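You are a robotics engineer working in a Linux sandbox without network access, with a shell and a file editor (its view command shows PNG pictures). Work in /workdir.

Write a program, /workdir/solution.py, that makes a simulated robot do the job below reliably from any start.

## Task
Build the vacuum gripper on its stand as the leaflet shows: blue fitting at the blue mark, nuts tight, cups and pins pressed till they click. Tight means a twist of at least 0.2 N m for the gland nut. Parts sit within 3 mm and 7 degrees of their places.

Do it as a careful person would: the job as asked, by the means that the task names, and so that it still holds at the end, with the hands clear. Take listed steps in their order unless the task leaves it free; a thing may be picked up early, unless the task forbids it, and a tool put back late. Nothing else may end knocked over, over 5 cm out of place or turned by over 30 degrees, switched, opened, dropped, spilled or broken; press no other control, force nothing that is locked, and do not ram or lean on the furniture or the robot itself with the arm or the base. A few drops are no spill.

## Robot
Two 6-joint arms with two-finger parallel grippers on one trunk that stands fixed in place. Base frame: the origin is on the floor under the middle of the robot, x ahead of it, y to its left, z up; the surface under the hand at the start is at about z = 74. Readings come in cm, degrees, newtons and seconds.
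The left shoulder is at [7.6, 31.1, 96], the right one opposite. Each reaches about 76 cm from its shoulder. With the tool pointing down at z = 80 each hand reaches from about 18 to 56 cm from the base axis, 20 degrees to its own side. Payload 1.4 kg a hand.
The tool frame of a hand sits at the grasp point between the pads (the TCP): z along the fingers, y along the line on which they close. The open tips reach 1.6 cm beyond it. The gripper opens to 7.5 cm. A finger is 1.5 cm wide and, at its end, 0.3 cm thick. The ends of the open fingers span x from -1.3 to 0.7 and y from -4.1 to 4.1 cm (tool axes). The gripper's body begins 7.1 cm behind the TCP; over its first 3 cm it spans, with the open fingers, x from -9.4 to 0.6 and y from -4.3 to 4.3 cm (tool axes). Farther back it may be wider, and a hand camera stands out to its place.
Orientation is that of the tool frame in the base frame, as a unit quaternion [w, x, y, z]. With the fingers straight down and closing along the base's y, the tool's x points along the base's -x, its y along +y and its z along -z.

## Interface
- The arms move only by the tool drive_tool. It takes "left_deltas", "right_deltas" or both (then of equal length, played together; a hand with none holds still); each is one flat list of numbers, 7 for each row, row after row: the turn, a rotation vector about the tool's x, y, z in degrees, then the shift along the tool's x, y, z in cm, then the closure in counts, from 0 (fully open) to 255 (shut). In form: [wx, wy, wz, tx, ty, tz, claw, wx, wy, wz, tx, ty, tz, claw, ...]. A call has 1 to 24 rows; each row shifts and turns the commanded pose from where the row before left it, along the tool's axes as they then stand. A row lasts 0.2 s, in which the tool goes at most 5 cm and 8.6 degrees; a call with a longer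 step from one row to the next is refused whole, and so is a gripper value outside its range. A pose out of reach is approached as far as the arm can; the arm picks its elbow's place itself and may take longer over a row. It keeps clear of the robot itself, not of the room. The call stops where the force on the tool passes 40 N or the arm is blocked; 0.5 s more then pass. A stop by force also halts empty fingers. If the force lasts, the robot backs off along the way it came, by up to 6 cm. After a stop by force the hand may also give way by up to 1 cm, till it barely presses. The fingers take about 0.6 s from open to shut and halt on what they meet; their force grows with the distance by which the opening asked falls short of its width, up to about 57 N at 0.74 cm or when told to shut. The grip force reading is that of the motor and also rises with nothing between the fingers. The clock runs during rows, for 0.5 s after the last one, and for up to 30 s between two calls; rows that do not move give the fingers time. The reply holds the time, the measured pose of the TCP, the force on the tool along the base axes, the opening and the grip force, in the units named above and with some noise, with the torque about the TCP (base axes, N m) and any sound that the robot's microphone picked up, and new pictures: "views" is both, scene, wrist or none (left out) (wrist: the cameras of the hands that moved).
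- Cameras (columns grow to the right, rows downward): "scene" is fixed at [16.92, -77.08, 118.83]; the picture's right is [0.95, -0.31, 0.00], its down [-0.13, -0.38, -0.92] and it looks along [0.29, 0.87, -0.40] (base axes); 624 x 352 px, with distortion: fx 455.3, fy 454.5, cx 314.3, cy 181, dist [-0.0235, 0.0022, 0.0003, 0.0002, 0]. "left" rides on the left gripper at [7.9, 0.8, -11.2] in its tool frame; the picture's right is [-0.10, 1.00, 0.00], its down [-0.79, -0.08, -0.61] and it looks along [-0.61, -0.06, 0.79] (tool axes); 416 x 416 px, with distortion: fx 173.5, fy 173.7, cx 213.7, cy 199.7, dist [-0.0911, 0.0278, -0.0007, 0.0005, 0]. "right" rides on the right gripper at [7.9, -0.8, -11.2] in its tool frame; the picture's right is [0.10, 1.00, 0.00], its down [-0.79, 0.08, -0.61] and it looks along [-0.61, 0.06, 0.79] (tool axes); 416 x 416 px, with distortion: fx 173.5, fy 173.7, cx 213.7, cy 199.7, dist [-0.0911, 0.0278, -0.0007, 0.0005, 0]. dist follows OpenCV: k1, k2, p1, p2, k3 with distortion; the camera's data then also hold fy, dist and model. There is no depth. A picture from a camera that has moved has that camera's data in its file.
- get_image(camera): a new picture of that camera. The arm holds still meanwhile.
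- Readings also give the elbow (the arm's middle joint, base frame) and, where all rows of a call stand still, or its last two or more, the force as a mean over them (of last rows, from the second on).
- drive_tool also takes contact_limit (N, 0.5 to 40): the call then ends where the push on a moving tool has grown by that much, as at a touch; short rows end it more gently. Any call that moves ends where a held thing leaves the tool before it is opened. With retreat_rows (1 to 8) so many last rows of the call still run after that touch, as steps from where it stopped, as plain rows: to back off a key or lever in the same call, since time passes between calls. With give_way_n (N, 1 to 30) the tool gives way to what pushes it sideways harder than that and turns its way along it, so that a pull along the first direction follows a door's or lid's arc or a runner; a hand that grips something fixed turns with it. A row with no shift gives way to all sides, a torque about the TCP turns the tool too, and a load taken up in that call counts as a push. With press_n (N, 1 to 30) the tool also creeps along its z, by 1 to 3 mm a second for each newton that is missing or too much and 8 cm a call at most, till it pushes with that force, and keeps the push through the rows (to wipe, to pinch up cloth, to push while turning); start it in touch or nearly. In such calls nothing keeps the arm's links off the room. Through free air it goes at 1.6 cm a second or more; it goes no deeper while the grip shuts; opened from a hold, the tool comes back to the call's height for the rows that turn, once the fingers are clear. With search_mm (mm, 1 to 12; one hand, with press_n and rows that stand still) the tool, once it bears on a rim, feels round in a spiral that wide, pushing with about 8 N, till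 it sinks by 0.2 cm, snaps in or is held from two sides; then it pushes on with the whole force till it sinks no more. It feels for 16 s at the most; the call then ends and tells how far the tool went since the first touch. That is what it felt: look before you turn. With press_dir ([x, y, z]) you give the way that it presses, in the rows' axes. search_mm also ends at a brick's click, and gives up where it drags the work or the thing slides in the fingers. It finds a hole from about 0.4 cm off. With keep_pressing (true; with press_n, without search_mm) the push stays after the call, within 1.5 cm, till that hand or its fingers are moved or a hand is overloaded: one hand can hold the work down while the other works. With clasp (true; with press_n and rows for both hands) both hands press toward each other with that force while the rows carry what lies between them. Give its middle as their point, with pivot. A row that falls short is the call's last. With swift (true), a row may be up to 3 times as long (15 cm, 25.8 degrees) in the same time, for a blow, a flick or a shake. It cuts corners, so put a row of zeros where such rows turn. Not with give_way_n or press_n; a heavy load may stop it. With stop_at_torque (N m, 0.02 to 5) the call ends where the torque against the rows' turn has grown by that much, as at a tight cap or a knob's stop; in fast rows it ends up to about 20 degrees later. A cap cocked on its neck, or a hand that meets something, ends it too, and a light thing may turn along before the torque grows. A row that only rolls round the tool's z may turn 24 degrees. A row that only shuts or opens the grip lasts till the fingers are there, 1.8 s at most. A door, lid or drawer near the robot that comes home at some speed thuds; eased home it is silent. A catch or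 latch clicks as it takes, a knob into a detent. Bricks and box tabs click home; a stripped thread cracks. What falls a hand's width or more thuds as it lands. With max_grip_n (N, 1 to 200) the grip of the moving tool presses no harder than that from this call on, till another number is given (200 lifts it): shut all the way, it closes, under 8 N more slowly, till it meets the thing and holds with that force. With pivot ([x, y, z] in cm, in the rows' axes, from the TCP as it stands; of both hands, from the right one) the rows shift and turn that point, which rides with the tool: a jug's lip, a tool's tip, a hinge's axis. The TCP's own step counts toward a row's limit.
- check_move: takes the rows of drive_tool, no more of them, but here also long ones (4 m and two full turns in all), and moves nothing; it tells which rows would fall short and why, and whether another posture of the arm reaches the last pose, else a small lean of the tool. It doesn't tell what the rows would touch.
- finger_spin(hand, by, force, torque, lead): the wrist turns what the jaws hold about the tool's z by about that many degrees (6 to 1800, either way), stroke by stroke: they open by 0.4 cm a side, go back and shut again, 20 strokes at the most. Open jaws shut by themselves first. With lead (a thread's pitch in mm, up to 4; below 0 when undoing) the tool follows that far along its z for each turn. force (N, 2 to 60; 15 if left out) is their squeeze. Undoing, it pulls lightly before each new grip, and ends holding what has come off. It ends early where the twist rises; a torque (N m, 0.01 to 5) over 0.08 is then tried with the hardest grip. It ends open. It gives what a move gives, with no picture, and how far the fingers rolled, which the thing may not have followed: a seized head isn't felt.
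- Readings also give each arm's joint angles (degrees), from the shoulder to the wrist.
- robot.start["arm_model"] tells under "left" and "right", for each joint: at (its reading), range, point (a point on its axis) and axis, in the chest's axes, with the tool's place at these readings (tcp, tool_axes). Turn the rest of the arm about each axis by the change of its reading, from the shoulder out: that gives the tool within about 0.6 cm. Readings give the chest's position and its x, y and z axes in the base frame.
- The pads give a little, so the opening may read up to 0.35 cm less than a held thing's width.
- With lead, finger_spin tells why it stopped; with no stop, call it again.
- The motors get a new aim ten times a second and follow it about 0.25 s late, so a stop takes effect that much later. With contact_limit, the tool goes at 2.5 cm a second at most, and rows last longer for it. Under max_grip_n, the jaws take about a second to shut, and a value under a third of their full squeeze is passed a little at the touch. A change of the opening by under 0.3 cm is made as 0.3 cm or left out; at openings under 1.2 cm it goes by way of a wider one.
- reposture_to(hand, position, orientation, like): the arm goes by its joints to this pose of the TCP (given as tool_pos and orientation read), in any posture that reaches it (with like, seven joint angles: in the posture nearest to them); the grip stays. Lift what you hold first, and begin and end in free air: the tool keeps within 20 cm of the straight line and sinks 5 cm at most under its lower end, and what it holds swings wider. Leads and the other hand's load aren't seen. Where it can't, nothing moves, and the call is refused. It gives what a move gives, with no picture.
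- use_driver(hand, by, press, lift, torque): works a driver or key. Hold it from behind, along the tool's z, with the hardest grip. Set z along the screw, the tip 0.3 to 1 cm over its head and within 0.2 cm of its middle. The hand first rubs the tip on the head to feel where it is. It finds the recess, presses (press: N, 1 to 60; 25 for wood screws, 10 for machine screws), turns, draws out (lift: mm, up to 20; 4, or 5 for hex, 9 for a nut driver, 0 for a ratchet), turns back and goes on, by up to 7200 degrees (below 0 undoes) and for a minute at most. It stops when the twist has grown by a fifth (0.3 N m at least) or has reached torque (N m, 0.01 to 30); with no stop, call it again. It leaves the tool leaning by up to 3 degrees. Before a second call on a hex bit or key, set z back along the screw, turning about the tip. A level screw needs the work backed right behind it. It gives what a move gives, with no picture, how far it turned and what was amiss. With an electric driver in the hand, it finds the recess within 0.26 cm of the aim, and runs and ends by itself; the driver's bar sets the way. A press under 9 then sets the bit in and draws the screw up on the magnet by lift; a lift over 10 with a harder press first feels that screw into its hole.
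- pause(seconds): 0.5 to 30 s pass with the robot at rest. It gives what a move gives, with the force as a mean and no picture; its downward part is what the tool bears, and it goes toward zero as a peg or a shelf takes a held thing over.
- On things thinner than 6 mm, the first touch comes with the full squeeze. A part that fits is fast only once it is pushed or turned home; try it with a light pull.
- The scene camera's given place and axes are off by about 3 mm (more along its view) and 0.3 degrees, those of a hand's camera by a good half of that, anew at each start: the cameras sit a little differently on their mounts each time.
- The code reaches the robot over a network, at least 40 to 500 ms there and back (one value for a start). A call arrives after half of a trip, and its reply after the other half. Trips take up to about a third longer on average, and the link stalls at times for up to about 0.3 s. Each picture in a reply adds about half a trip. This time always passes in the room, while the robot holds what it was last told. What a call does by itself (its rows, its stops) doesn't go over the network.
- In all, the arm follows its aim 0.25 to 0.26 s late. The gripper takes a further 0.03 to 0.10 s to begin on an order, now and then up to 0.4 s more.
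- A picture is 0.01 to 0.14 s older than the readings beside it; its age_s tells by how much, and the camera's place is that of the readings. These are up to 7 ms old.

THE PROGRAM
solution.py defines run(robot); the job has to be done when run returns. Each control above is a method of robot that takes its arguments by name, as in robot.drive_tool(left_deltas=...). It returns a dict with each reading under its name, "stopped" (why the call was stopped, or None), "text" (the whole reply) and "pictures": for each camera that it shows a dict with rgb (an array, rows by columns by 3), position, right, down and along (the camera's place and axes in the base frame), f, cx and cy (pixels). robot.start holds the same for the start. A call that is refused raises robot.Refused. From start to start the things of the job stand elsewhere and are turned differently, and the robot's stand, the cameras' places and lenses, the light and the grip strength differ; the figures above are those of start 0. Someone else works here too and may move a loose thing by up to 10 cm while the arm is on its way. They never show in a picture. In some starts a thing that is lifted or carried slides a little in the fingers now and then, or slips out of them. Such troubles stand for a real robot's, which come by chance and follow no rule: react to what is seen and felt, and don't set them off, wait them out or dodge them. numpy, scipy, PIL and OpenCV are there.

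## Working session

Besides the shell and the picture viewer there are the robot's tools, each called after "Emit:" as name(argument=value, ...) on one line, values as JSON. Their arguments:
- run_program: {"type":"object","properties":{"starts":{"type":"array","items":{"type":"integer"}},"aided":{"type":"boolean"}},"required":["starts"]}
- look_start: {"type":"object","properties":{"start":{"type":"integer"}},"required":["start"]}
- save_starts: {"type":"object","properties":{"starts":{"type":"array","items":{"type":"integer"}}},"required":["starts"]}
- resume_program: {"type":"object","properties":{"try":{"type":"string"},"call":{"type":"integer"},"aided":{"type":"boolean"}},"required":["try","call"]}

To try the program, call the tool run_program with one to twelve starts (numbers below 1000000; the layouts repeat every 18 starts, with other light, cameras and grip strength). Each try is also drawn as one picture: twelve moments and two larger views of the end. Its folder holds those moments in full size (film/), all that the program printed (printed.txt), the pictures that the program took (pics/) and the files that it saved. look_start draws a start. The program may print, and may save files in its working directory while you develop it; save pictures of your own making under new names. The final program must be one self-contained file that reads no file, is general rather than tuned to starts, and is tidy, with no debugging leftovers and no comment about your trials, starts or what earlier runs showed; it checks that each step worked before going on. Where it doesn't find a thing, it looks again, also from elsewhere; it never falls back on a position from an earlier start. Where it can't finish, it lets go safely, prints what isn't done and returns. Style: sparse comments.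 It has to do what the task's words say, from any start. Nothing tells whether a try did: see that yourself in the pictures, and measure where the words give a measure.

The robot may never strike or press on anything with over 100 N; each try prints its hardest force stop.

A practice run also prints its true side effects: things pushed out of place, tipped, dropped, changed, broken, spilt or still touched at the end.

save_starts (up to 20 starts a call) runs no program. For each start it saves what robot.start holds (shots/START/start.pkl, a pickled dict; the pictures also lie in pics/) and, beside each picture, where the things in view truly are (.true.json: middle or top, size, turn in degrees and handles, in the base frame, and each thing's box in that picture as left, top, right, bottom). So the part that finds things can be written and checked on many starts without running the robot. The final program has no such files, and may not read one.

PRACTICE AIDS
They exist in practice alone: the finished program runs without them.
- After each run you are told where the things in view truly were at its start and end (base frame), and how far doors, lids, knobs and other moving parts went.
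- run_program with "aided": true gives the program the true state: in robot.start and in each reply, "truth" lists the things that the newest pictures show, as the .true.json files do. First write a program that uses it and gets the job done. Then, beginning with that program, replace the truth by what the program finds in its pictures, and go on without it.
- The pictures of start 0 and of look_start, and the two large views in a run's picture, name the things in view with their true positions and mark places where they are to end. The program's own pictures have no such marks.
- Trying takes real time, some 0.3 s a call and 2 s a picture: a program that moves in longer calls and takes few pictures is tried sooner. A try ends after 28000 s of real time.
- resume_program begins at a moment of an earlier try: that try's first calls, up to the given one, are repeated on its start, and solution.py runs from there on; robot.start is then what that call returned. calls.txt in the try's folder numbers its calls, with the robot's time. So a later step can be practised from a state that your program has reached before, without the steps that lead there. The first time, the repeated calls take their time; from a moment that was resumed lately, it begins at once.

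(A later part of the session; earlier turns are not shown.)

View /workdir/v/a.png

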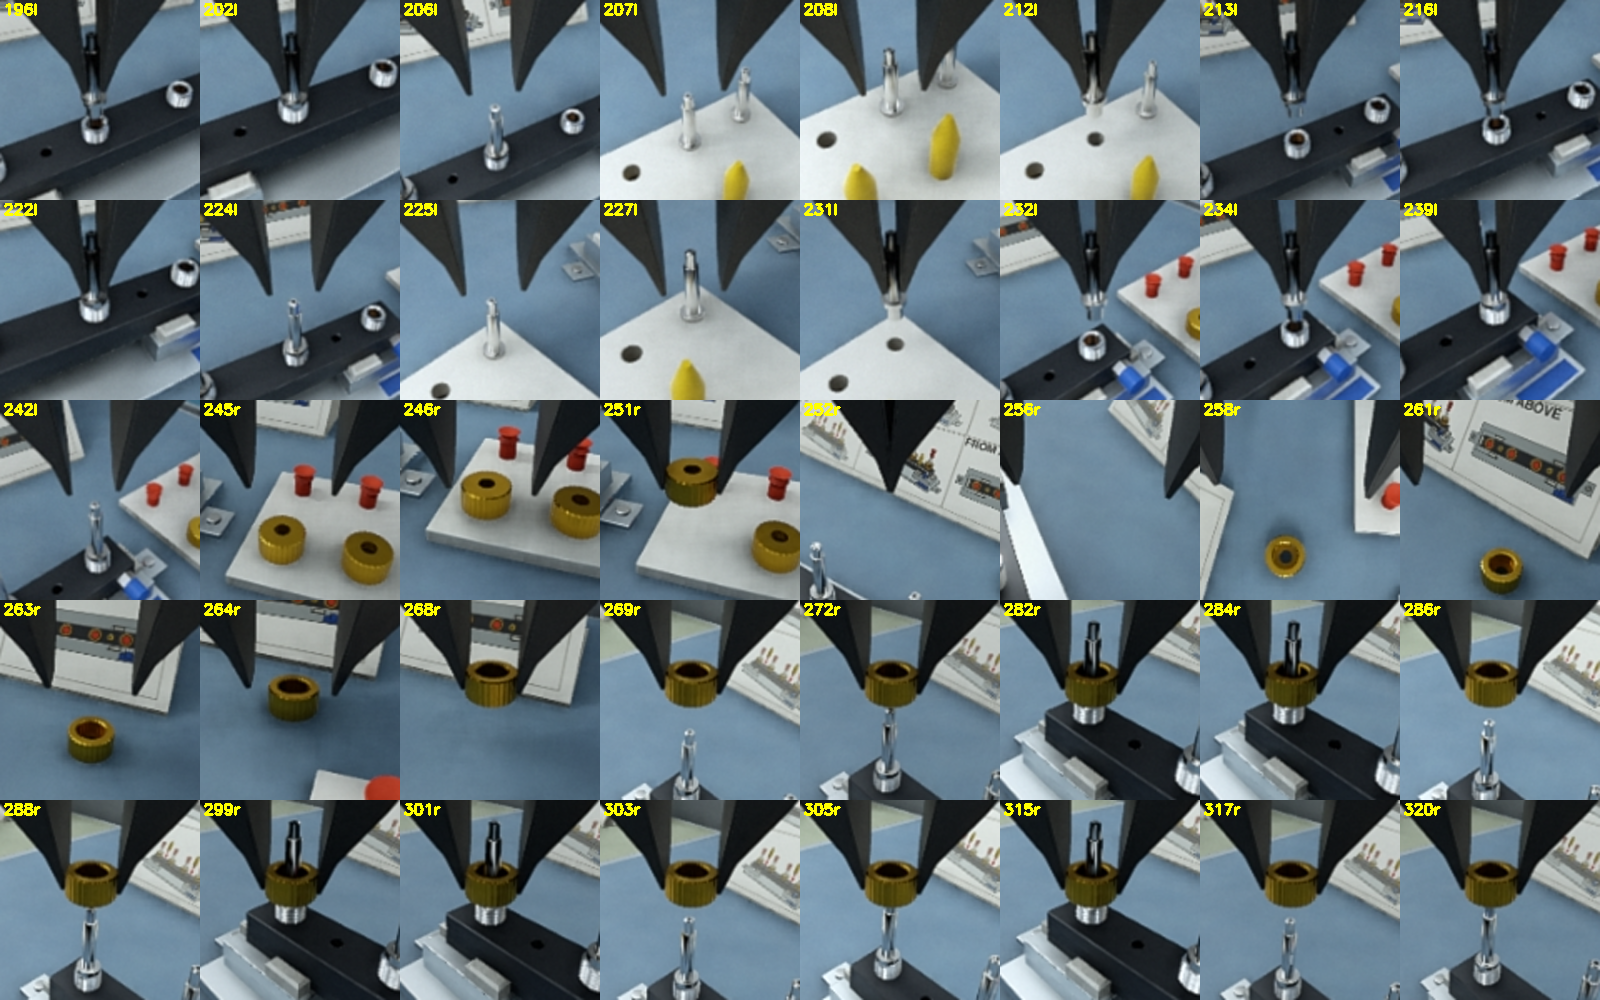

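View /workdir/v/b.png

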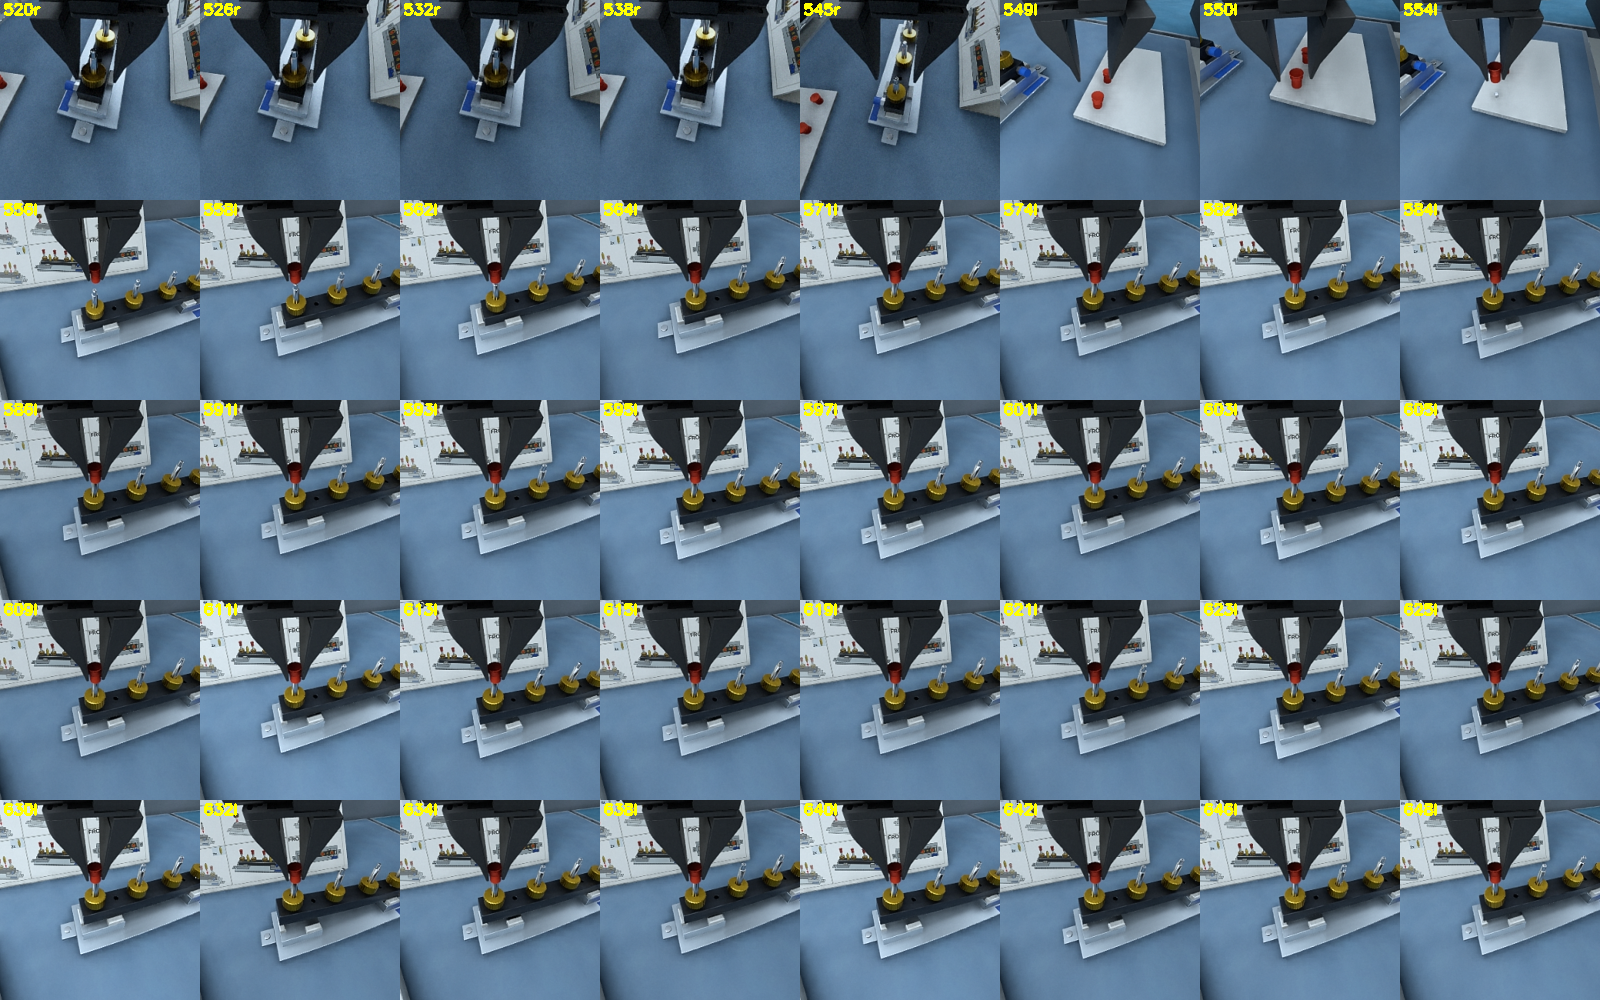

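```bash
cd /workdir && wc -l src/* solution.py && cat ed.py && cat src/h_job.py
```

```text
   128 src/a_kin.py
   242 src/b_vis.py
    80 src/c_shapes.py
   252 src/d_est.py
   217 src/e_find.py
   170 src/f_arm.py
   219 src/g_plan.py
   393 src/h_job.py
  1699 solution.py
  3400 total
def P(f): return f if '.' in f else '/workdir/src/'+f+'.py'
def sub(f,a,b,n=1):
    f=P(f);s=open(f).read(); assert a in s,(f,a); open(f,'w').write(s.replace(a,b) if n==0 else s.replace(a,b,n))
import re
def method(f,name,new,ind='    '):
    f=P(f);s=open(f).read()
    m=re.search(r'(?ms)^%sdef %s\(.*?(?=^%sdef |^%s@|^\S|\Z)'%(ind,name,ind,ind),s) if ind else re.search(r'(?ms)^def %s\(.*?\n(?=^\S|\Z)'%name,s);assert m,name
    tail=m.group(0)[len(m.group(0).rstrip('\n')):]
    open(f,'w').write(s[:m.start()]+new.strip('\n')+tail+s[m.end():] if new else s[:m.start()]+s[m.end():])
from g_plan import *

LOOKOUTS = [(33, 28, -10, 15), (33, 8, -25, 15), (43, 12, -10, 15), (22, 12, -10, 0), (22, 30, 0, 0), (43, 32, 0, 15),
            (48, 14, 10, 25), (50, 30, -20, 25)]
# For each part: the height of its foot when seated, how far over that it meets the rim, and how near it is fed.
SEATS = {'filter': (2.43, 0.57, 0.25), 'stem': (1.9, 1.1, 0.3), 'nut': (2.8, 4.4, 0.2), 'cup': (6.3, 0.9, 0.6), 'pin': (0.82, 1.2, 0.8)}
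LEADS = {'filter': 0.04, 'nut': -0.04, 'cup': -0.08}  # how far ahead of its seat a part is aimed at first
STEPS = ([(kind, x) for kind in ('filter', 'stem') for x in PORTS] + [(kind, x) for x in PORTS for kind in ('nut', 'twist')]
         + [('cup', x) for x in PORTS] + [('pin', x) for x in PIN_HOLES])


class Job:
    def __init__(self, robot):
        self.bench = Bench(robot.start)
        self.out = [Arm(robot, self.bench, side) for side in self.bench.tools]
        self.arms = [arm for arm in self.out if not arm.dazzled] or self.out
        self.bar, self.fitted, self.origin = self.bench.manifold, {}, None

    def use(self, arm):
        for other in self.out:
            if other is not arm:
                other.travel((np.array([26, 42 * other.sign, 98]), aim(10 * other.sign, 10)))
        self.out = [arm]
        return arm

    def scout(self, arm, pose):
        self.use(arm).claw = 0.0
        arm.travel(pose, look=True)
        self.bench.chart(arm.view)
        for body in self.bench.large:
            if body in self.bench.missing:
                self.bench.acquire(arm.view, body)
        return arm.view

    def lookouts(self, places):
        return [(arm, (np.array([x, y * arm.sign, 100]), aim(heading * arm.sign, tilt)))
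                for arm in self.arms for x, y, heading, tilt in places]

    def survey(self):
        for lookout in self.lookouts(LOOKOUTS[:3]):
            self.scout(*lookout)
        for body in self.bench.large:
            self.find(body)

    def examine(self, part, spot):
        """Looks closely, from several sides, at what may be a lost part."""
        guesses = []
        for i, lookout in enumerate(plan_views(self.bench, self.arms, spot, 4)):
            if part in self.bench.missing and (guesses or i < 2):
                view = self.scout(*lookout)
                fresh = [ghost for ghost in self.bench.guesses(view, part) if np.linalg.norm(ghost.p - spot) < 8]
                self.bench.recover(view, part, fresh, guesses)
                guesses += fresh

    def find(self, body):
        """Looks for a missing thing, first round the place where it was last."""
        bench, examined = self.bench, []
        if body not in bench.missing:
            return
        near = bench.last_seen.get(body, np.array([45, 0, TABLE]))
        lookouts = sorted(self.lookouts(LOOKOUTS), key=lambda lookout: np.linalg.norm(lookout[1][0] + [8, 0, 0] - near))
        for lookout in (plan_views(bench, self.arms, np.r_[near[:2], TABLE + 1.5], 2) if body in bench.parts else []) + lookouts:
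            view = self.scout(*lookout)
            guesses = bench.guesses(view, body) if body in bench.parts else []
            for ghost in sorted(guesses, key=lambda ghost: np.linalg.norm(ghost.p - near) / 30 - ghost.overlap):
                if body in bench.missing and all(np.linalg.norm(ghost.p - spot) > 4 for spot in examined):
                    examined.append(ghost.p)
                    self.examine(body, ghost.p)
            if body not in bench.missing:
                return
        raise Unfinished(f'a {body.kind} is nowhere to be seen')

    def choose(self, kind):
        """The handiest loose part of a kind."""
        parts = [part for part in self.bench.parts if part.kind == kind and part not in self.fitted.values()]
        for body in dict.fromkeys(body for part in parts for body in part.lineage()):
            with suppress(Unfinished):
                self.find(body)
        parts = [part for part in parts if not self.bench.missing & set(part.lineage())]
        if not parts:
            raise Unfinished(f'a {kind} is nowhere to be seen')
        return min(parts, key=lambda part: (part.R[2, 2] < 0.9, part.parent is not None, part in self.bench.last_seen))

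    def confirm(self, arm, body):
        """Checks in the arm's last picture that a loose thing and its tray are where they are taken to be."""
        for thing in body.lineage()[::-1]:
            loose = thing not in (self.bench.stand, *self.fitted.values())
            if loose and arm.view.fits[thing][1] > (2 if thing is body else 40):
                self.bench.refit(arm.view, thing, [0.4, 0.4, 0, 0, 0, 3])
                if max(arm.view.fits[thing][0], self.bench.agreement(arm.view, thing)) < 0.3:
                    self.bench.lose(thing)
                    raise Setback(f'a {thing.kind} is gone')

    def hold(self, arm, body):
        """Books the body as held: it lies flat against the pads, midway between them."""
        self.bench.attach(body, arm.tool)
        p, R = body.local
        axis = R[:, 2]
        grasped = p + axis * ((PAD - p) @ axis)
        if body is self.bar:
            grasped = PAD - R[:, 1] * ((PAD - p) @ R[:, 1])
            turn = rot(np.degrees(np.cross(R[:, 1], [0, np.sign(R[1, 1]), 0])))
        else:
            turn = rot(np.degrees(np.cross(axis, unit(axis * [1, 0, 1]))))
        self.bench.place(body, arm.tool, (grasped * [1, 0, 1] + turn @ (p - grasped), turn @ R), [0] * 6)
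        self.bench.loosen(body, [0.04, 0.02, 0.04, 0.7, 1.2, 0.7], (arm.tool.at(PAD), arm.tool.R))

    def misfit(self, body, pose):
        """The shift and the turn that bring a body to a pose; a round part keeps its spin, and slight turns are left out."""
        if body is self.bar:
            turn = rotvec(body.R.T @ pose[1])
            return pose[0] - body.p, body.R @ (turn * (np.abs(turn) > [2, 0.7, 0.3]))
        turn = np.degrees(np.cross(body.R[:, 2], pose[1][:, 2]))
        return pose[0] - body.p, turn * (np.linalg.norm(turn) > 2)

    def carrying(self, arm, body, pose):
        R = rot(self.misfit(body, pose)[1])
        return pose[0] + R @ (arm.tool.p - body.p), R @ arm.tool.R

    def steer(self, arm, body, pose, gain, sink=None, rows=3, **options):
        shift, turn = self.misfit(body, pose)
        shift = np.r_[shift[:2] * gain, min(shift[2], 0) if sink is None else -sink]
        arm.creep(body.p, shift, turn * gain * (not arm.tool.bound), rows, **options)

    def reach(self, arm, body, pose, opening):
        """Brings the open hand round a body, to a pose that is asked anew after each picture."""
        if self.use(arm).tool.width > opening + 2:
            arm.grip(opening)
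        arm.claw = 255 * (1 - opening / 7.5)
        arm.travel(raised(pose(), 4), look=True)
        self.confirm(arm, body)
        arm.move(raised(pose(), 1.0), 0.8, look=True)
        self.confirm(arm, body)
        for height, gain, slack in ((0.35, 0.8, 0), (0, 0.5, 0), (0, 0.5, 0.15)):
            if arm.push > 10 and (arm.tool.p - pose()[0])[2] > 0.5:
                raise Setback(f'something is in the way of a {body.kind}')
            if arm.push <= 10 and np.linalg.norm(arm.tool.p - pose()[0]) > slack:
                self.steer(arm, arm.tool, raised(pose(), height), gain)

    def take(self, arm, body, pose):
        _, width, opening = GRIPS[body.kind]
        self.reach(arm, body, pose, opening + 0.6)
        arm.grip(0, 5 if body.kind == 'cup' else 200)  # squeezed harder, a cup clings to its peg
        if not 0.62 * width < arm.tool.width < width + 0.25:
            self.bench.loosen(body, [0.3, 0.3, 0, 0, 0, 3])
            raise Setback(f'the fingers miss a {body.kind}')
        if body.parent:
            self.bench.loosen(body.parent, [0.03, 0.03, 0, 0, 0, 0.2])
        self.hold(arm, body)
        self.origin = arm.tool.pose
        arm.lift(3.5, 0.8, look=True)
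        self.check_hold(arm)
        if body.kind == 'cup':
            arm.grip(0)

    def check_hold(self, arm):
        """Allows for a slide in the fingers; tells whether the held thing is seen where it is taken to be."""
        self.bench.refit(arm.view, arm.held, [0.3, 0, 0.4, 0, 10, 0], (arm.tool.at(PAD), arm.tool.R))
        return arm.held.kind == 'stem' or arm.view.fits[arm.held][0] > 0.3

    def carry(self, arm, pose):
        self.bench.loosen(arm.held, [0.03, 0, 0.06, 0, 1, 0], (arm.tool.at(PAD), arm.tool.R))
        arm.travel(pose, look=True)
        self.check_hold(arm)

    def align(self, arm, body, rim):
        """Brings a held body to just over a rim."""
        arm.move(self.carrying(arm, body, raised(rim(), 1.2)), 0.5)
        self.steer(arm, body, raised(rim(), 0.75), 0.7, look=True)
        self.check_hold(arm)
        for height in (0.45, 0.35, 0.3, 0.3, 0.3):
            self.steer(arm, body, raised(rim(), height), 0.5)
            if np.linalg.norm((rim()[0] - body.p)[:2]) < 0.13:
                break

    def feed(self, arm, body, seat, rim, depth, offset):
        """Lowers a held body past a rim; tells whether it got within the depth over its seat, and the way that it went."""
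        target = lambda: (seat()[0] + offset + UP * rim, seat()[1])
        self.align(arm, body, target)
        arm.tool.bound, trail = True, [body.p - seat()[0]]
        for _ in range(20):
            height = trail[-1][2]
            near = height > rim - 0.2
            sink = 0.9 if 1.2 < height < rim - 1.3 else min(height + 0.15, 0.5)
            self.steer(arm, body, target() if near else seat(), 0.35 if near else 0.2, sink, 7 if near else 3)
            if arm.push > 6 or (body.p - seat()[0])[2] < depth:
                arm.look()
            trail.append(body.p - seat()[0])
            if min(np.linalg.norm((trail[-1] - centre)[:2]) for centre in (offset, 0)) > 0.4:
                break
            if trail[-1][2] < depth or arm.push > 8.5:
                return trail[-1][2] < depth + 0.13, trail
        return False, trail

    def insert(self, arm, body, seat, rim, depth, snaps=False):
        """Feeds a body in; after each miss it lifts and aims at the likeliest place that is left."""
        offsets = np.mgrid[-0.6:0.61:0.04, -0.6:0.61:0.04, :1].reshape(3, -1).T
        across = unit(arm.tool.R[:, 1] * [1, 1, 0])
        ahead = offsets @ np.cross(across, UP) - LEADS.get(body.kind, 0)
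        odds = np.exp(-0.5 * ((offsets @ across / 0.08) ** 2 + (ahead / 0.18) ** 2))
        for misses in range(12):
            entered, trail = self.feed(arm, body, seat, rim, depth, offsets[odds.argmax()] * (0.5 if body is self.bar else 1))
            if (snaps and arm.clicked) or (entered and (not snaps or self.press(arm, body, seat))):
                return
            odds *= 1 - 0.6 * np.exp(-0.5 * ((offsets[:, None] - trail)[..., :2] ** 2).sum(2).min(1) / 0.12 ** 2)
            arm.relax()
            arm.lift((seat()[0] - body.p)[2] + rim + 1.7, 0.6, look=True)
            if not self.check_hold(arm) and misses > 1:
                break
        raise Setback(f'a {body.kind} does not go in')

    def release(self, arm, body, support, opening):
        if arm.push > 6 and (body.kind, support) != ('filter', self.bar):
            arm.relax()
        self.bench.attach(body, support)
        self.bench.loosen(body, [0.05, 0.05, 0.1, 2, 2, 0])
        if support is self.bar:
            self.bench.loosen(support, [0.03, 0.03, 0, 0.2, 0, 0.2])
        arm.open(opening)

    def mount(self):
        bar, bench = self.bar, self.bench
        self.find(bar)
        goal = raised(bench.stand.pose, BED)
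        arm, grasp, lean, place, last_lean = plan_manifold(bench, self.arms, goal)
        self.take(arm, bar, lambda: bar_grasp(bar.pose, *grasp, lean))
        seat = lambda: compose(bench.stand.pose, (UP * BED, rot([last_lean, 0, 0]))) if place is goal else place
        self.carry(arm, self.carrying(arm, bar, raised(seat(), 3)))
        self.insert(arm, bar, seat, 0.73 * (place is goal), 0.15 + abs(last_lean) / 40)
        self.release(arm, bar, None, 5.0)
        if place is goal:
            bench.place(bar, bench.stand, raised(LEVEL, BED), [0.06, 0.06, 0.02, 0.3, 0.1, 0.4])
        else:
            bench.place(bar, None, place, [0.3, 0.3, 0.01, 0.03, 0.03, 2])
        arm.lift(4, look=True)
        self.confirm(arm, bar)
        if place is not goal:
            raise Setback('the manifold is not yet on the stand')
        return bar

    def press(self, arm, part, seat):
        """Pushes a held part home; tells whether it clicked."""
        for _ in range(13):
            *aside, height = part.p - seat()[0]
            if arm.clicked or arm.push > 28 or np.linalg.norm(aside) > 0.7 or height < -0.5:
                break
            self.steer(arm, part, seat(), 0.3, 0.15, force=3)
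        return arm.clicked

    def fit(self, kind, x):
        bar, bench, part = self.bar, self.bench, self.choose(kind)
        if part.R[2, 2] < 0.9:
            arm, heading, first, second = plan_tumble(bench, self.arms, part)
            self.take(arm, part, lambda: nip(waist(part), heading, first))
            self.put_aside(arm, second)
            raise Setback(f'a {kind} has fallen over')
        level, rim, depth = SEATS[kind]
        seat = lambda: compose(bar.pose, (np.array([x, 0, level]), np.eye(3)))
        arm, tilt, first, second = plan_part(bench, self.arms, part, seat()[0])
        self.take(arm, part, lambda: pinch(kind, part.p, first, tilt))
        if second is None:
            self.put_aside(arm, tilt)
            raise Setback(f'a {kind} needs another grasp')
        self.carry(arm, pinch(kind, seat()[0] + UP * (rim + (4.2 if kind == 'pin' else 2.2)), second, tilt))
        arm.heard = ''
        self.insert(arm, part, seat, rim, depth, kind in ('cup', 'pin'))
        self.release(arm, part, bar, GRIPS[kind][2])
        bench.place(part, bar, (np.array([x, 0, 0.7 if kind == 'filter' else level]), np.eye(3)), [0.06, 0.06, 0.08, 1.5, 1.5, 0])
        arm.lift(5, 1.0, look=True)
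        self.confirm(arm, part)
        if kind == 'filter' and not bench.filled(arm.view, x):
            if not any(bench.filled(self.scout(*lookout), x) for lookout in plan_views(bench, self.arms, seat()[0], 2)):
                bench.lose(part)
                raise Setback('a filter is not in its port')
        return part

    def tighten(self, x):
        nut = self.fitted['nut', x]
        arm, tilt, first, last = plan_strokes(self.bench, self.arms, nut)
        level = lambda: (nut.p - self.bar.p) @ self.bar.R[:, 2]
        grasp = lambda heading: pinch('nut', self.bar.at([x, 0, level()]), heading, tilt)
        heading = lambda: np.degrees(np.arctan2(-arm.tool.R[0, 1], arm.tool.R[1, 1]))
        arc = lambda a, b, step: np.linspace(a, b, int(abs(b - a) / step) + 2)[1:]

        def turn(angle, step, torque):
            p, R, centre = *arm.tool.pose, self.bar.at([x, 0, level()])
            arm.tool.bound = True
            sink = UP * 0.15 * (arm.push < 5)
            stopped = arm.follow([(centre + rz(a) @ (p - centre) - sink, rz(a) @ R) for a in arc(0, -angle, step)], stop_at_torque=torque)
            return 'torque' in (stopped or '') or arm.twist > torque + 0.05

        self.reach(arm, nut, lambda: grasp(first), 4.0)
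        seated, turned = level() < 2.45, 0
        for _ in range(int(2200 / (first - last)) + 6):
            arm.grip(0, 200 if seated else 40)
            if abs(arm.tool.width - GRIPS['nut'][1]) > 0.3:
                raise Setback('the fingers miss a nut')
            tight = seated and turn(min(first - last - 12, 40), 2, 0.35) and turn(12, 1.5, 0.3)
            seated = not seated and (turn(first - last, 8, 0.18) or turned > 1200)
            turned += first - heading()
            if arm.tool.width < 2.2:
                raise Setback('the fingers slip off a nut')
            arm.relax()
            arm.open(3.8)
            self.bench.loosen(self.bar, [0.03, 0.03, 0, 0.2, 0, 0.2])
            self.bench.loosen(nut, [0, 0, 0.1, 0, 0, 0])
            if tight:
                before = level()
                arm.lift(5.5, 1.0, look=True)
                if min(before, level()) > 2.6:
                    raise Setback('a nut binds before it is down')
                return nut
            arm.follow([grasp(h) for h in arc(heading(), first, 14)], swift=True, look=True)
            self.steer(arm, arm.tool, grasp(first), 0.8)
        raise Unfinished('a nut does not get tight')

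    def lower(self, arm):
        """Lowers what the hand holds until it rests, and lets go of it."""
        body, arm.tool.bound = arm.held, True
        for _ in range(40):
            gap = lowest([body, arm.tool]) - TABLE
            if arm.push < 8 and gap > 0.1:
                arm.creep(body.p, -UP * min(gap, 0.5), np.zeros(3), 3)
        self.release(arm, body, None, GRIPS[body.kind][2])
        self.bench.lose(body)
        arm.lift(4)

    def put_aside(self, arm, tilt=None):
        """Sets down what the hand holds: the manifold where it was, an upright long part in its hole, any other on the mat."""
        bench, body = self.bench, arm.held
        if body is self.bar:
            pose, socketed = raised(self.origin, 1.5), False
        else:
            pose, socketed = plan_aside(bench, self.arms, arm, np.degrees(np.arctan2(*-self.origin[1][2, ::2])) if tilt is None else tilt)
        self.carry(arm, pose)
        if not socketed:
            return self.lower(arm)
        self.insert(arm, body, lambda: compose(bench.rack.pose, bench.homes[body]), 1.15, 0.3)
        self.release(arm, body, bench.rack, GRIPS[body.kind][2])
        bench.place(body, bench.rack, bench.homes[body], [0.05, 0.05, 0.02, 1.5, 1.5, 0])
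        arm.lift(5, 1.0)

    def let_go(self):
        """Frees the hand at work and raises it."""
        for arm in self.out:
            for way in (self.put_aside, self.put_aside, self.lower):
                with suppress(Unfinished):
                    if arm.held:
                        arm.relax()
                        way(arm)
            with suppress(Unfinished):
                if arm.claw == 255 and not arm.held:
                    arm.relax()
                    arm.open(arm.tool.width + 1.2)
                arm.move(arm.aloft(arm.tool.pose))

    def persist(self, step, *arguments):
        for arm in self.arms:
            arm.setbacks = []
        for _ in range(10):
            try:
                return step(*arguments)
            except Setback as setback:
                reason = setback
                for arm in self.out:
                    arm.setbacks.append(arm.tool.q)
                self.let_go()
        raise Unfinished(reason)

    def run(self):
        spoilt = set()
        try:
            self.persist(self.survey)
            self.fitted['manifold', 0] = self.persist(self.mount)
            for kind, x in STEPS:
                try:
                    if x not in spoilt:
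                        self.fitted[kind, x] = self.persist(self.tighten, x) if kind == 'twist' else self.persist(self.fit, kind, x)
                except Unfinished as reason:
                    print(f'Gave up at {x:+.0f} cm along the manifold: {reason}.')
                    spoilt.add(x)
                    self.let_go()
        except Unfinished as reason:
            print(f'The manifold is not on the stand: {reason}.')
        self.let_go()
        with suppress(Unfinished):
            self.persist(self.use, None)
        left = [f'{kind} at {x:+.0f} cm' for kind, x in STEPS if (kind, x) not in self.fitted]
        print('Not done: ' + ', '.join(left) + '.' if left else 'The vacuum gripper is built.')


def run(robot):
    Job(robot).run()
```

```bash
cd /workdir && sed -n 1,140p src/f_arm.py; cat build.py
```

```text
from e_find import *


class Unfinished(Exception):
    """The job cannot go on."""


class Setback(Unfinished):
    """A step has failed and may be tried again."""


def raised(pose, height):
    return pose[0] + UP * height, pose[1]


def between(a, b, stride, swing):
    """Poses on the straight way from a to b, in steps no longer than the stride and the swing."""
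    way, turn = b[0] - a[0], rotvec(a[1].T @ b[1])
    n = int(max(np.linalg.norm(way) / stride, np.linalg.norm(turn) / swing)) + 1
    return [(a[0] + way * s, a[1] @ rot(turn * s)) for s in np.arange(1, n + 1) / n]


class Arm:
    """Moves one hand. Poses are true ones, as the bench estimates them; each joint is led by its friction's play."""
    PLAY = np.array([0.02, 0.23, 0.08, 0.68, 0.4, 0.8])
    SERVO_GIVE = np.array([0.15, 0.15, 0.2, 0.45, 1.5, 1.5])  # degrees per N m
    WHOLE_GIVE = np.array([0.2, 0.2, 0.25, 0.9, 2.0, 2.0])

    def __init__(self, robot, bench, side):
        self.robot, self.bench, self.side = robot, bench, side
        self.tool, self.kin = bench.tools[side], bench.tools[side].kin
        self.sign = 1 if side == 'left' else -1
        self.claw, self.reply, self.view, self.heard = 0.0, robot.start, None, ''
        self.sense, self.strain, self.setbacks = np.zeros(6), np.zeros(6), []
        self.dazzled = (robot.start['pictures'][side]['rgb'].min(2) > 245).mean() > 0.5

    @property
    def push(self):
        return self.reply[self.side + '_ft_force'][2]

    @property
    def twist(self):
        return self.reply[self.side + '_wrist_torque'][2]

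    @property
    def clicked(self):
        return 'snap' in self.heard or 'click' in self.heard

    @property
    def held(self):
        return next((body for body in self.bench.bodies() if body.parent is self.tool), None)

    def command(self, q):
        return compose(self.kin.forward(q + self.strain + self.PLAY * self.sense), self.tool.slip)

    def send(self, path, hold=0, look=False, **options):
        swing = 25 if options.get('swift') else 8.5
        path = path[:1] + [pose for a, b in zip(path, path[1:]) for pose in between(a, b, 4.9, swing)]
        rows = [np.r_[rotvec(a[1].T @ b[1]), a[1].T @ (b[0] - a[0]), self.claw] for a, b in zip(path, path[1:])]
        rows += [np.r_[np.zeros(6), self.claw]] * hold
        for i in range(0, len(rows), 24):
            if look and i + 24 >= len(rows):
                options['views'] = 'wrist'
            try:
                self.reply = self.robot.drive_tool(**{self.side + '_deltas': np.ravel(rows[i:i + 24]).tolist()}, **options)
            except self.robot.Refused as refusal:
                raise Setback(refusal)
            self.heard += self.reply.get('heard') or ''
            self.bench.read(self.reply)
            if self.reply['stopped'] or 'out of reach' in self.reply['text']:
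                self.sense, self.strain = np.zeros(6), np.zeros(6)
                if not self.reply['stopped']:
                    raise Setback('a place is out of reach')
                break
        if self.held and self.tool.width < 0.3:
            body = self.held
            self.bench.lose(body)
            raise Setback(f'a {body.kind} slipped out of the fingers')
        if look:
            self.look(self.reply.get('pictures'))
        return self.reply['stopped']

    def rates(self, point):
        """How a point that rides with the hand shifts and turns for a degree of each joint."""
        J = self.tool.jacobian[:, :6]
        return np.vstack([J[:3] + np.radians(np.cross(J[3:].T, point)).T, J[3:]])

    def torques(self, force):
        return np.degrees(self.rates(self.tool.at([0, 0, 1.5]))[:3]).T @ force / 100

    def drive(self, joints, keep=1.0, **options):
        """Goes through these joint readings; in contact it books how far the command runs ahead as strain."""
        joints = [self.tool.q] + joints
        path = [self.command(joints[0])]
        for a, b, strain in zip(joints, joints[1:], np.linspace(self.strain, self.strain * keep, len(joints))[1:]):
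            self.sense, self.strain = np.clip(self.sense + (b - a) / 0.05, -1, 1) * keep, strain
            path.append(self.command(b))
        stopped = self.send(path, **options)
        short = np.linalg.norm(self.kin.forward(joints[-1])[0] - self.tool.reading[0]) > 2.5
        if (self.tool.bound or short) and not stopped:
            self.strain = self.strain + joints[-1] - self.tool.q
        if short and keep and not self.tool.bound:
            self.relax()
            raise Setback('something is in the way of the arm')
        return stopped

    def relax(self):
        """Takes the command back to where the hand is, so that it no longer pushes."""
        back = (self.WHOLE_GIVE - self.SERVO_GIVE) * self.torques(UP * self.tool.load)
        self.tool.bound = False
        self.drive(list(np.linspace(self.tool.q, self.tool.q + back, 3 + int(self.tool.load / 8))[1:]), keep=0)

    def look(self, pictures=None):
        pictures = pictures or self.robot.get_image(camera=self.side)['pictures']
        self.view = View(pictures[self.side], self.bench.cameras[self.side])
        self.bench.digest(self.view)

    def joints(self, pose):
        """The joint readings for a pose; where it is out of reach the hand leans as little as will do."""
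        across = np.cross(UP, unit(pose[0] * [1, 1, 0] - np.r_[self.kin.base, 0]))
        for lean in sorted(range(-40, 41, 2), key=abs):
            q = self.tool.joints_for((pose[0], rot(across * lean) @ pose[1]))
            if self.kin.margin(q) > 1 and q[2] - self.kin.zero[2] > 15:
                return q
        raise Setback('a place is out of reach')

    def follow(self, poses, **options):
        return self.drive([self.joints(pose) for pose in poses], **options)

    def move(self, pose, stride=1.0, **options):
        return self.follow(between(self.tool.pose, pose, stride, 6), **options)

    def lift(self, height, stride=1.5, **options):
        return self.move(raised(self.tool.pose, height), stride, **options)

    def aloft(self, pose):
        """The pose, raised until the hand and what it holds are over all things on the table."""
        carried = self.bench.bodies(self.tool)
        top = max(b.at(surface(s))[:, 2].max() for b in self.bench.large + self.bench.parts if b not in carried for s in b.solids)
        points = [(b.at(surface(s)) - self.tool.p) @ self.tool.R for b in carried for s in b.solids]
import sys,glob,re,pickle,zlib,base64
parts=[re.sub(r'^from [a-z]_\w+ import \*\n+','',open(f).read()).rstrip() for f in sorted(glob.glob('/workdir/src/[a-z]_*.py'))]
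s='\n\n\n'.join(parts)+'\n'
if 'final' not in sys.argv:
    c=''
    if len(sys.argv)>2 and sys.argv[2].isdigit(): c=base64.b64encode(zlib.compress(pickle.dumps(pickle.load(open(f'/workdir/runs/{sys.argv[1]}/snaps.pkl','rb'))[1][int(sys.argv[2])]))).decode()
    s+=open('/workdir/dev.py').read()+'CHECK = %r\n'%c+__import__('os').environ.get('X','')+'\n'
open('/workdir/solution.py','w').write(s);compile(s,'solution.py','exec');print(s.count('\n'),'lines')
```

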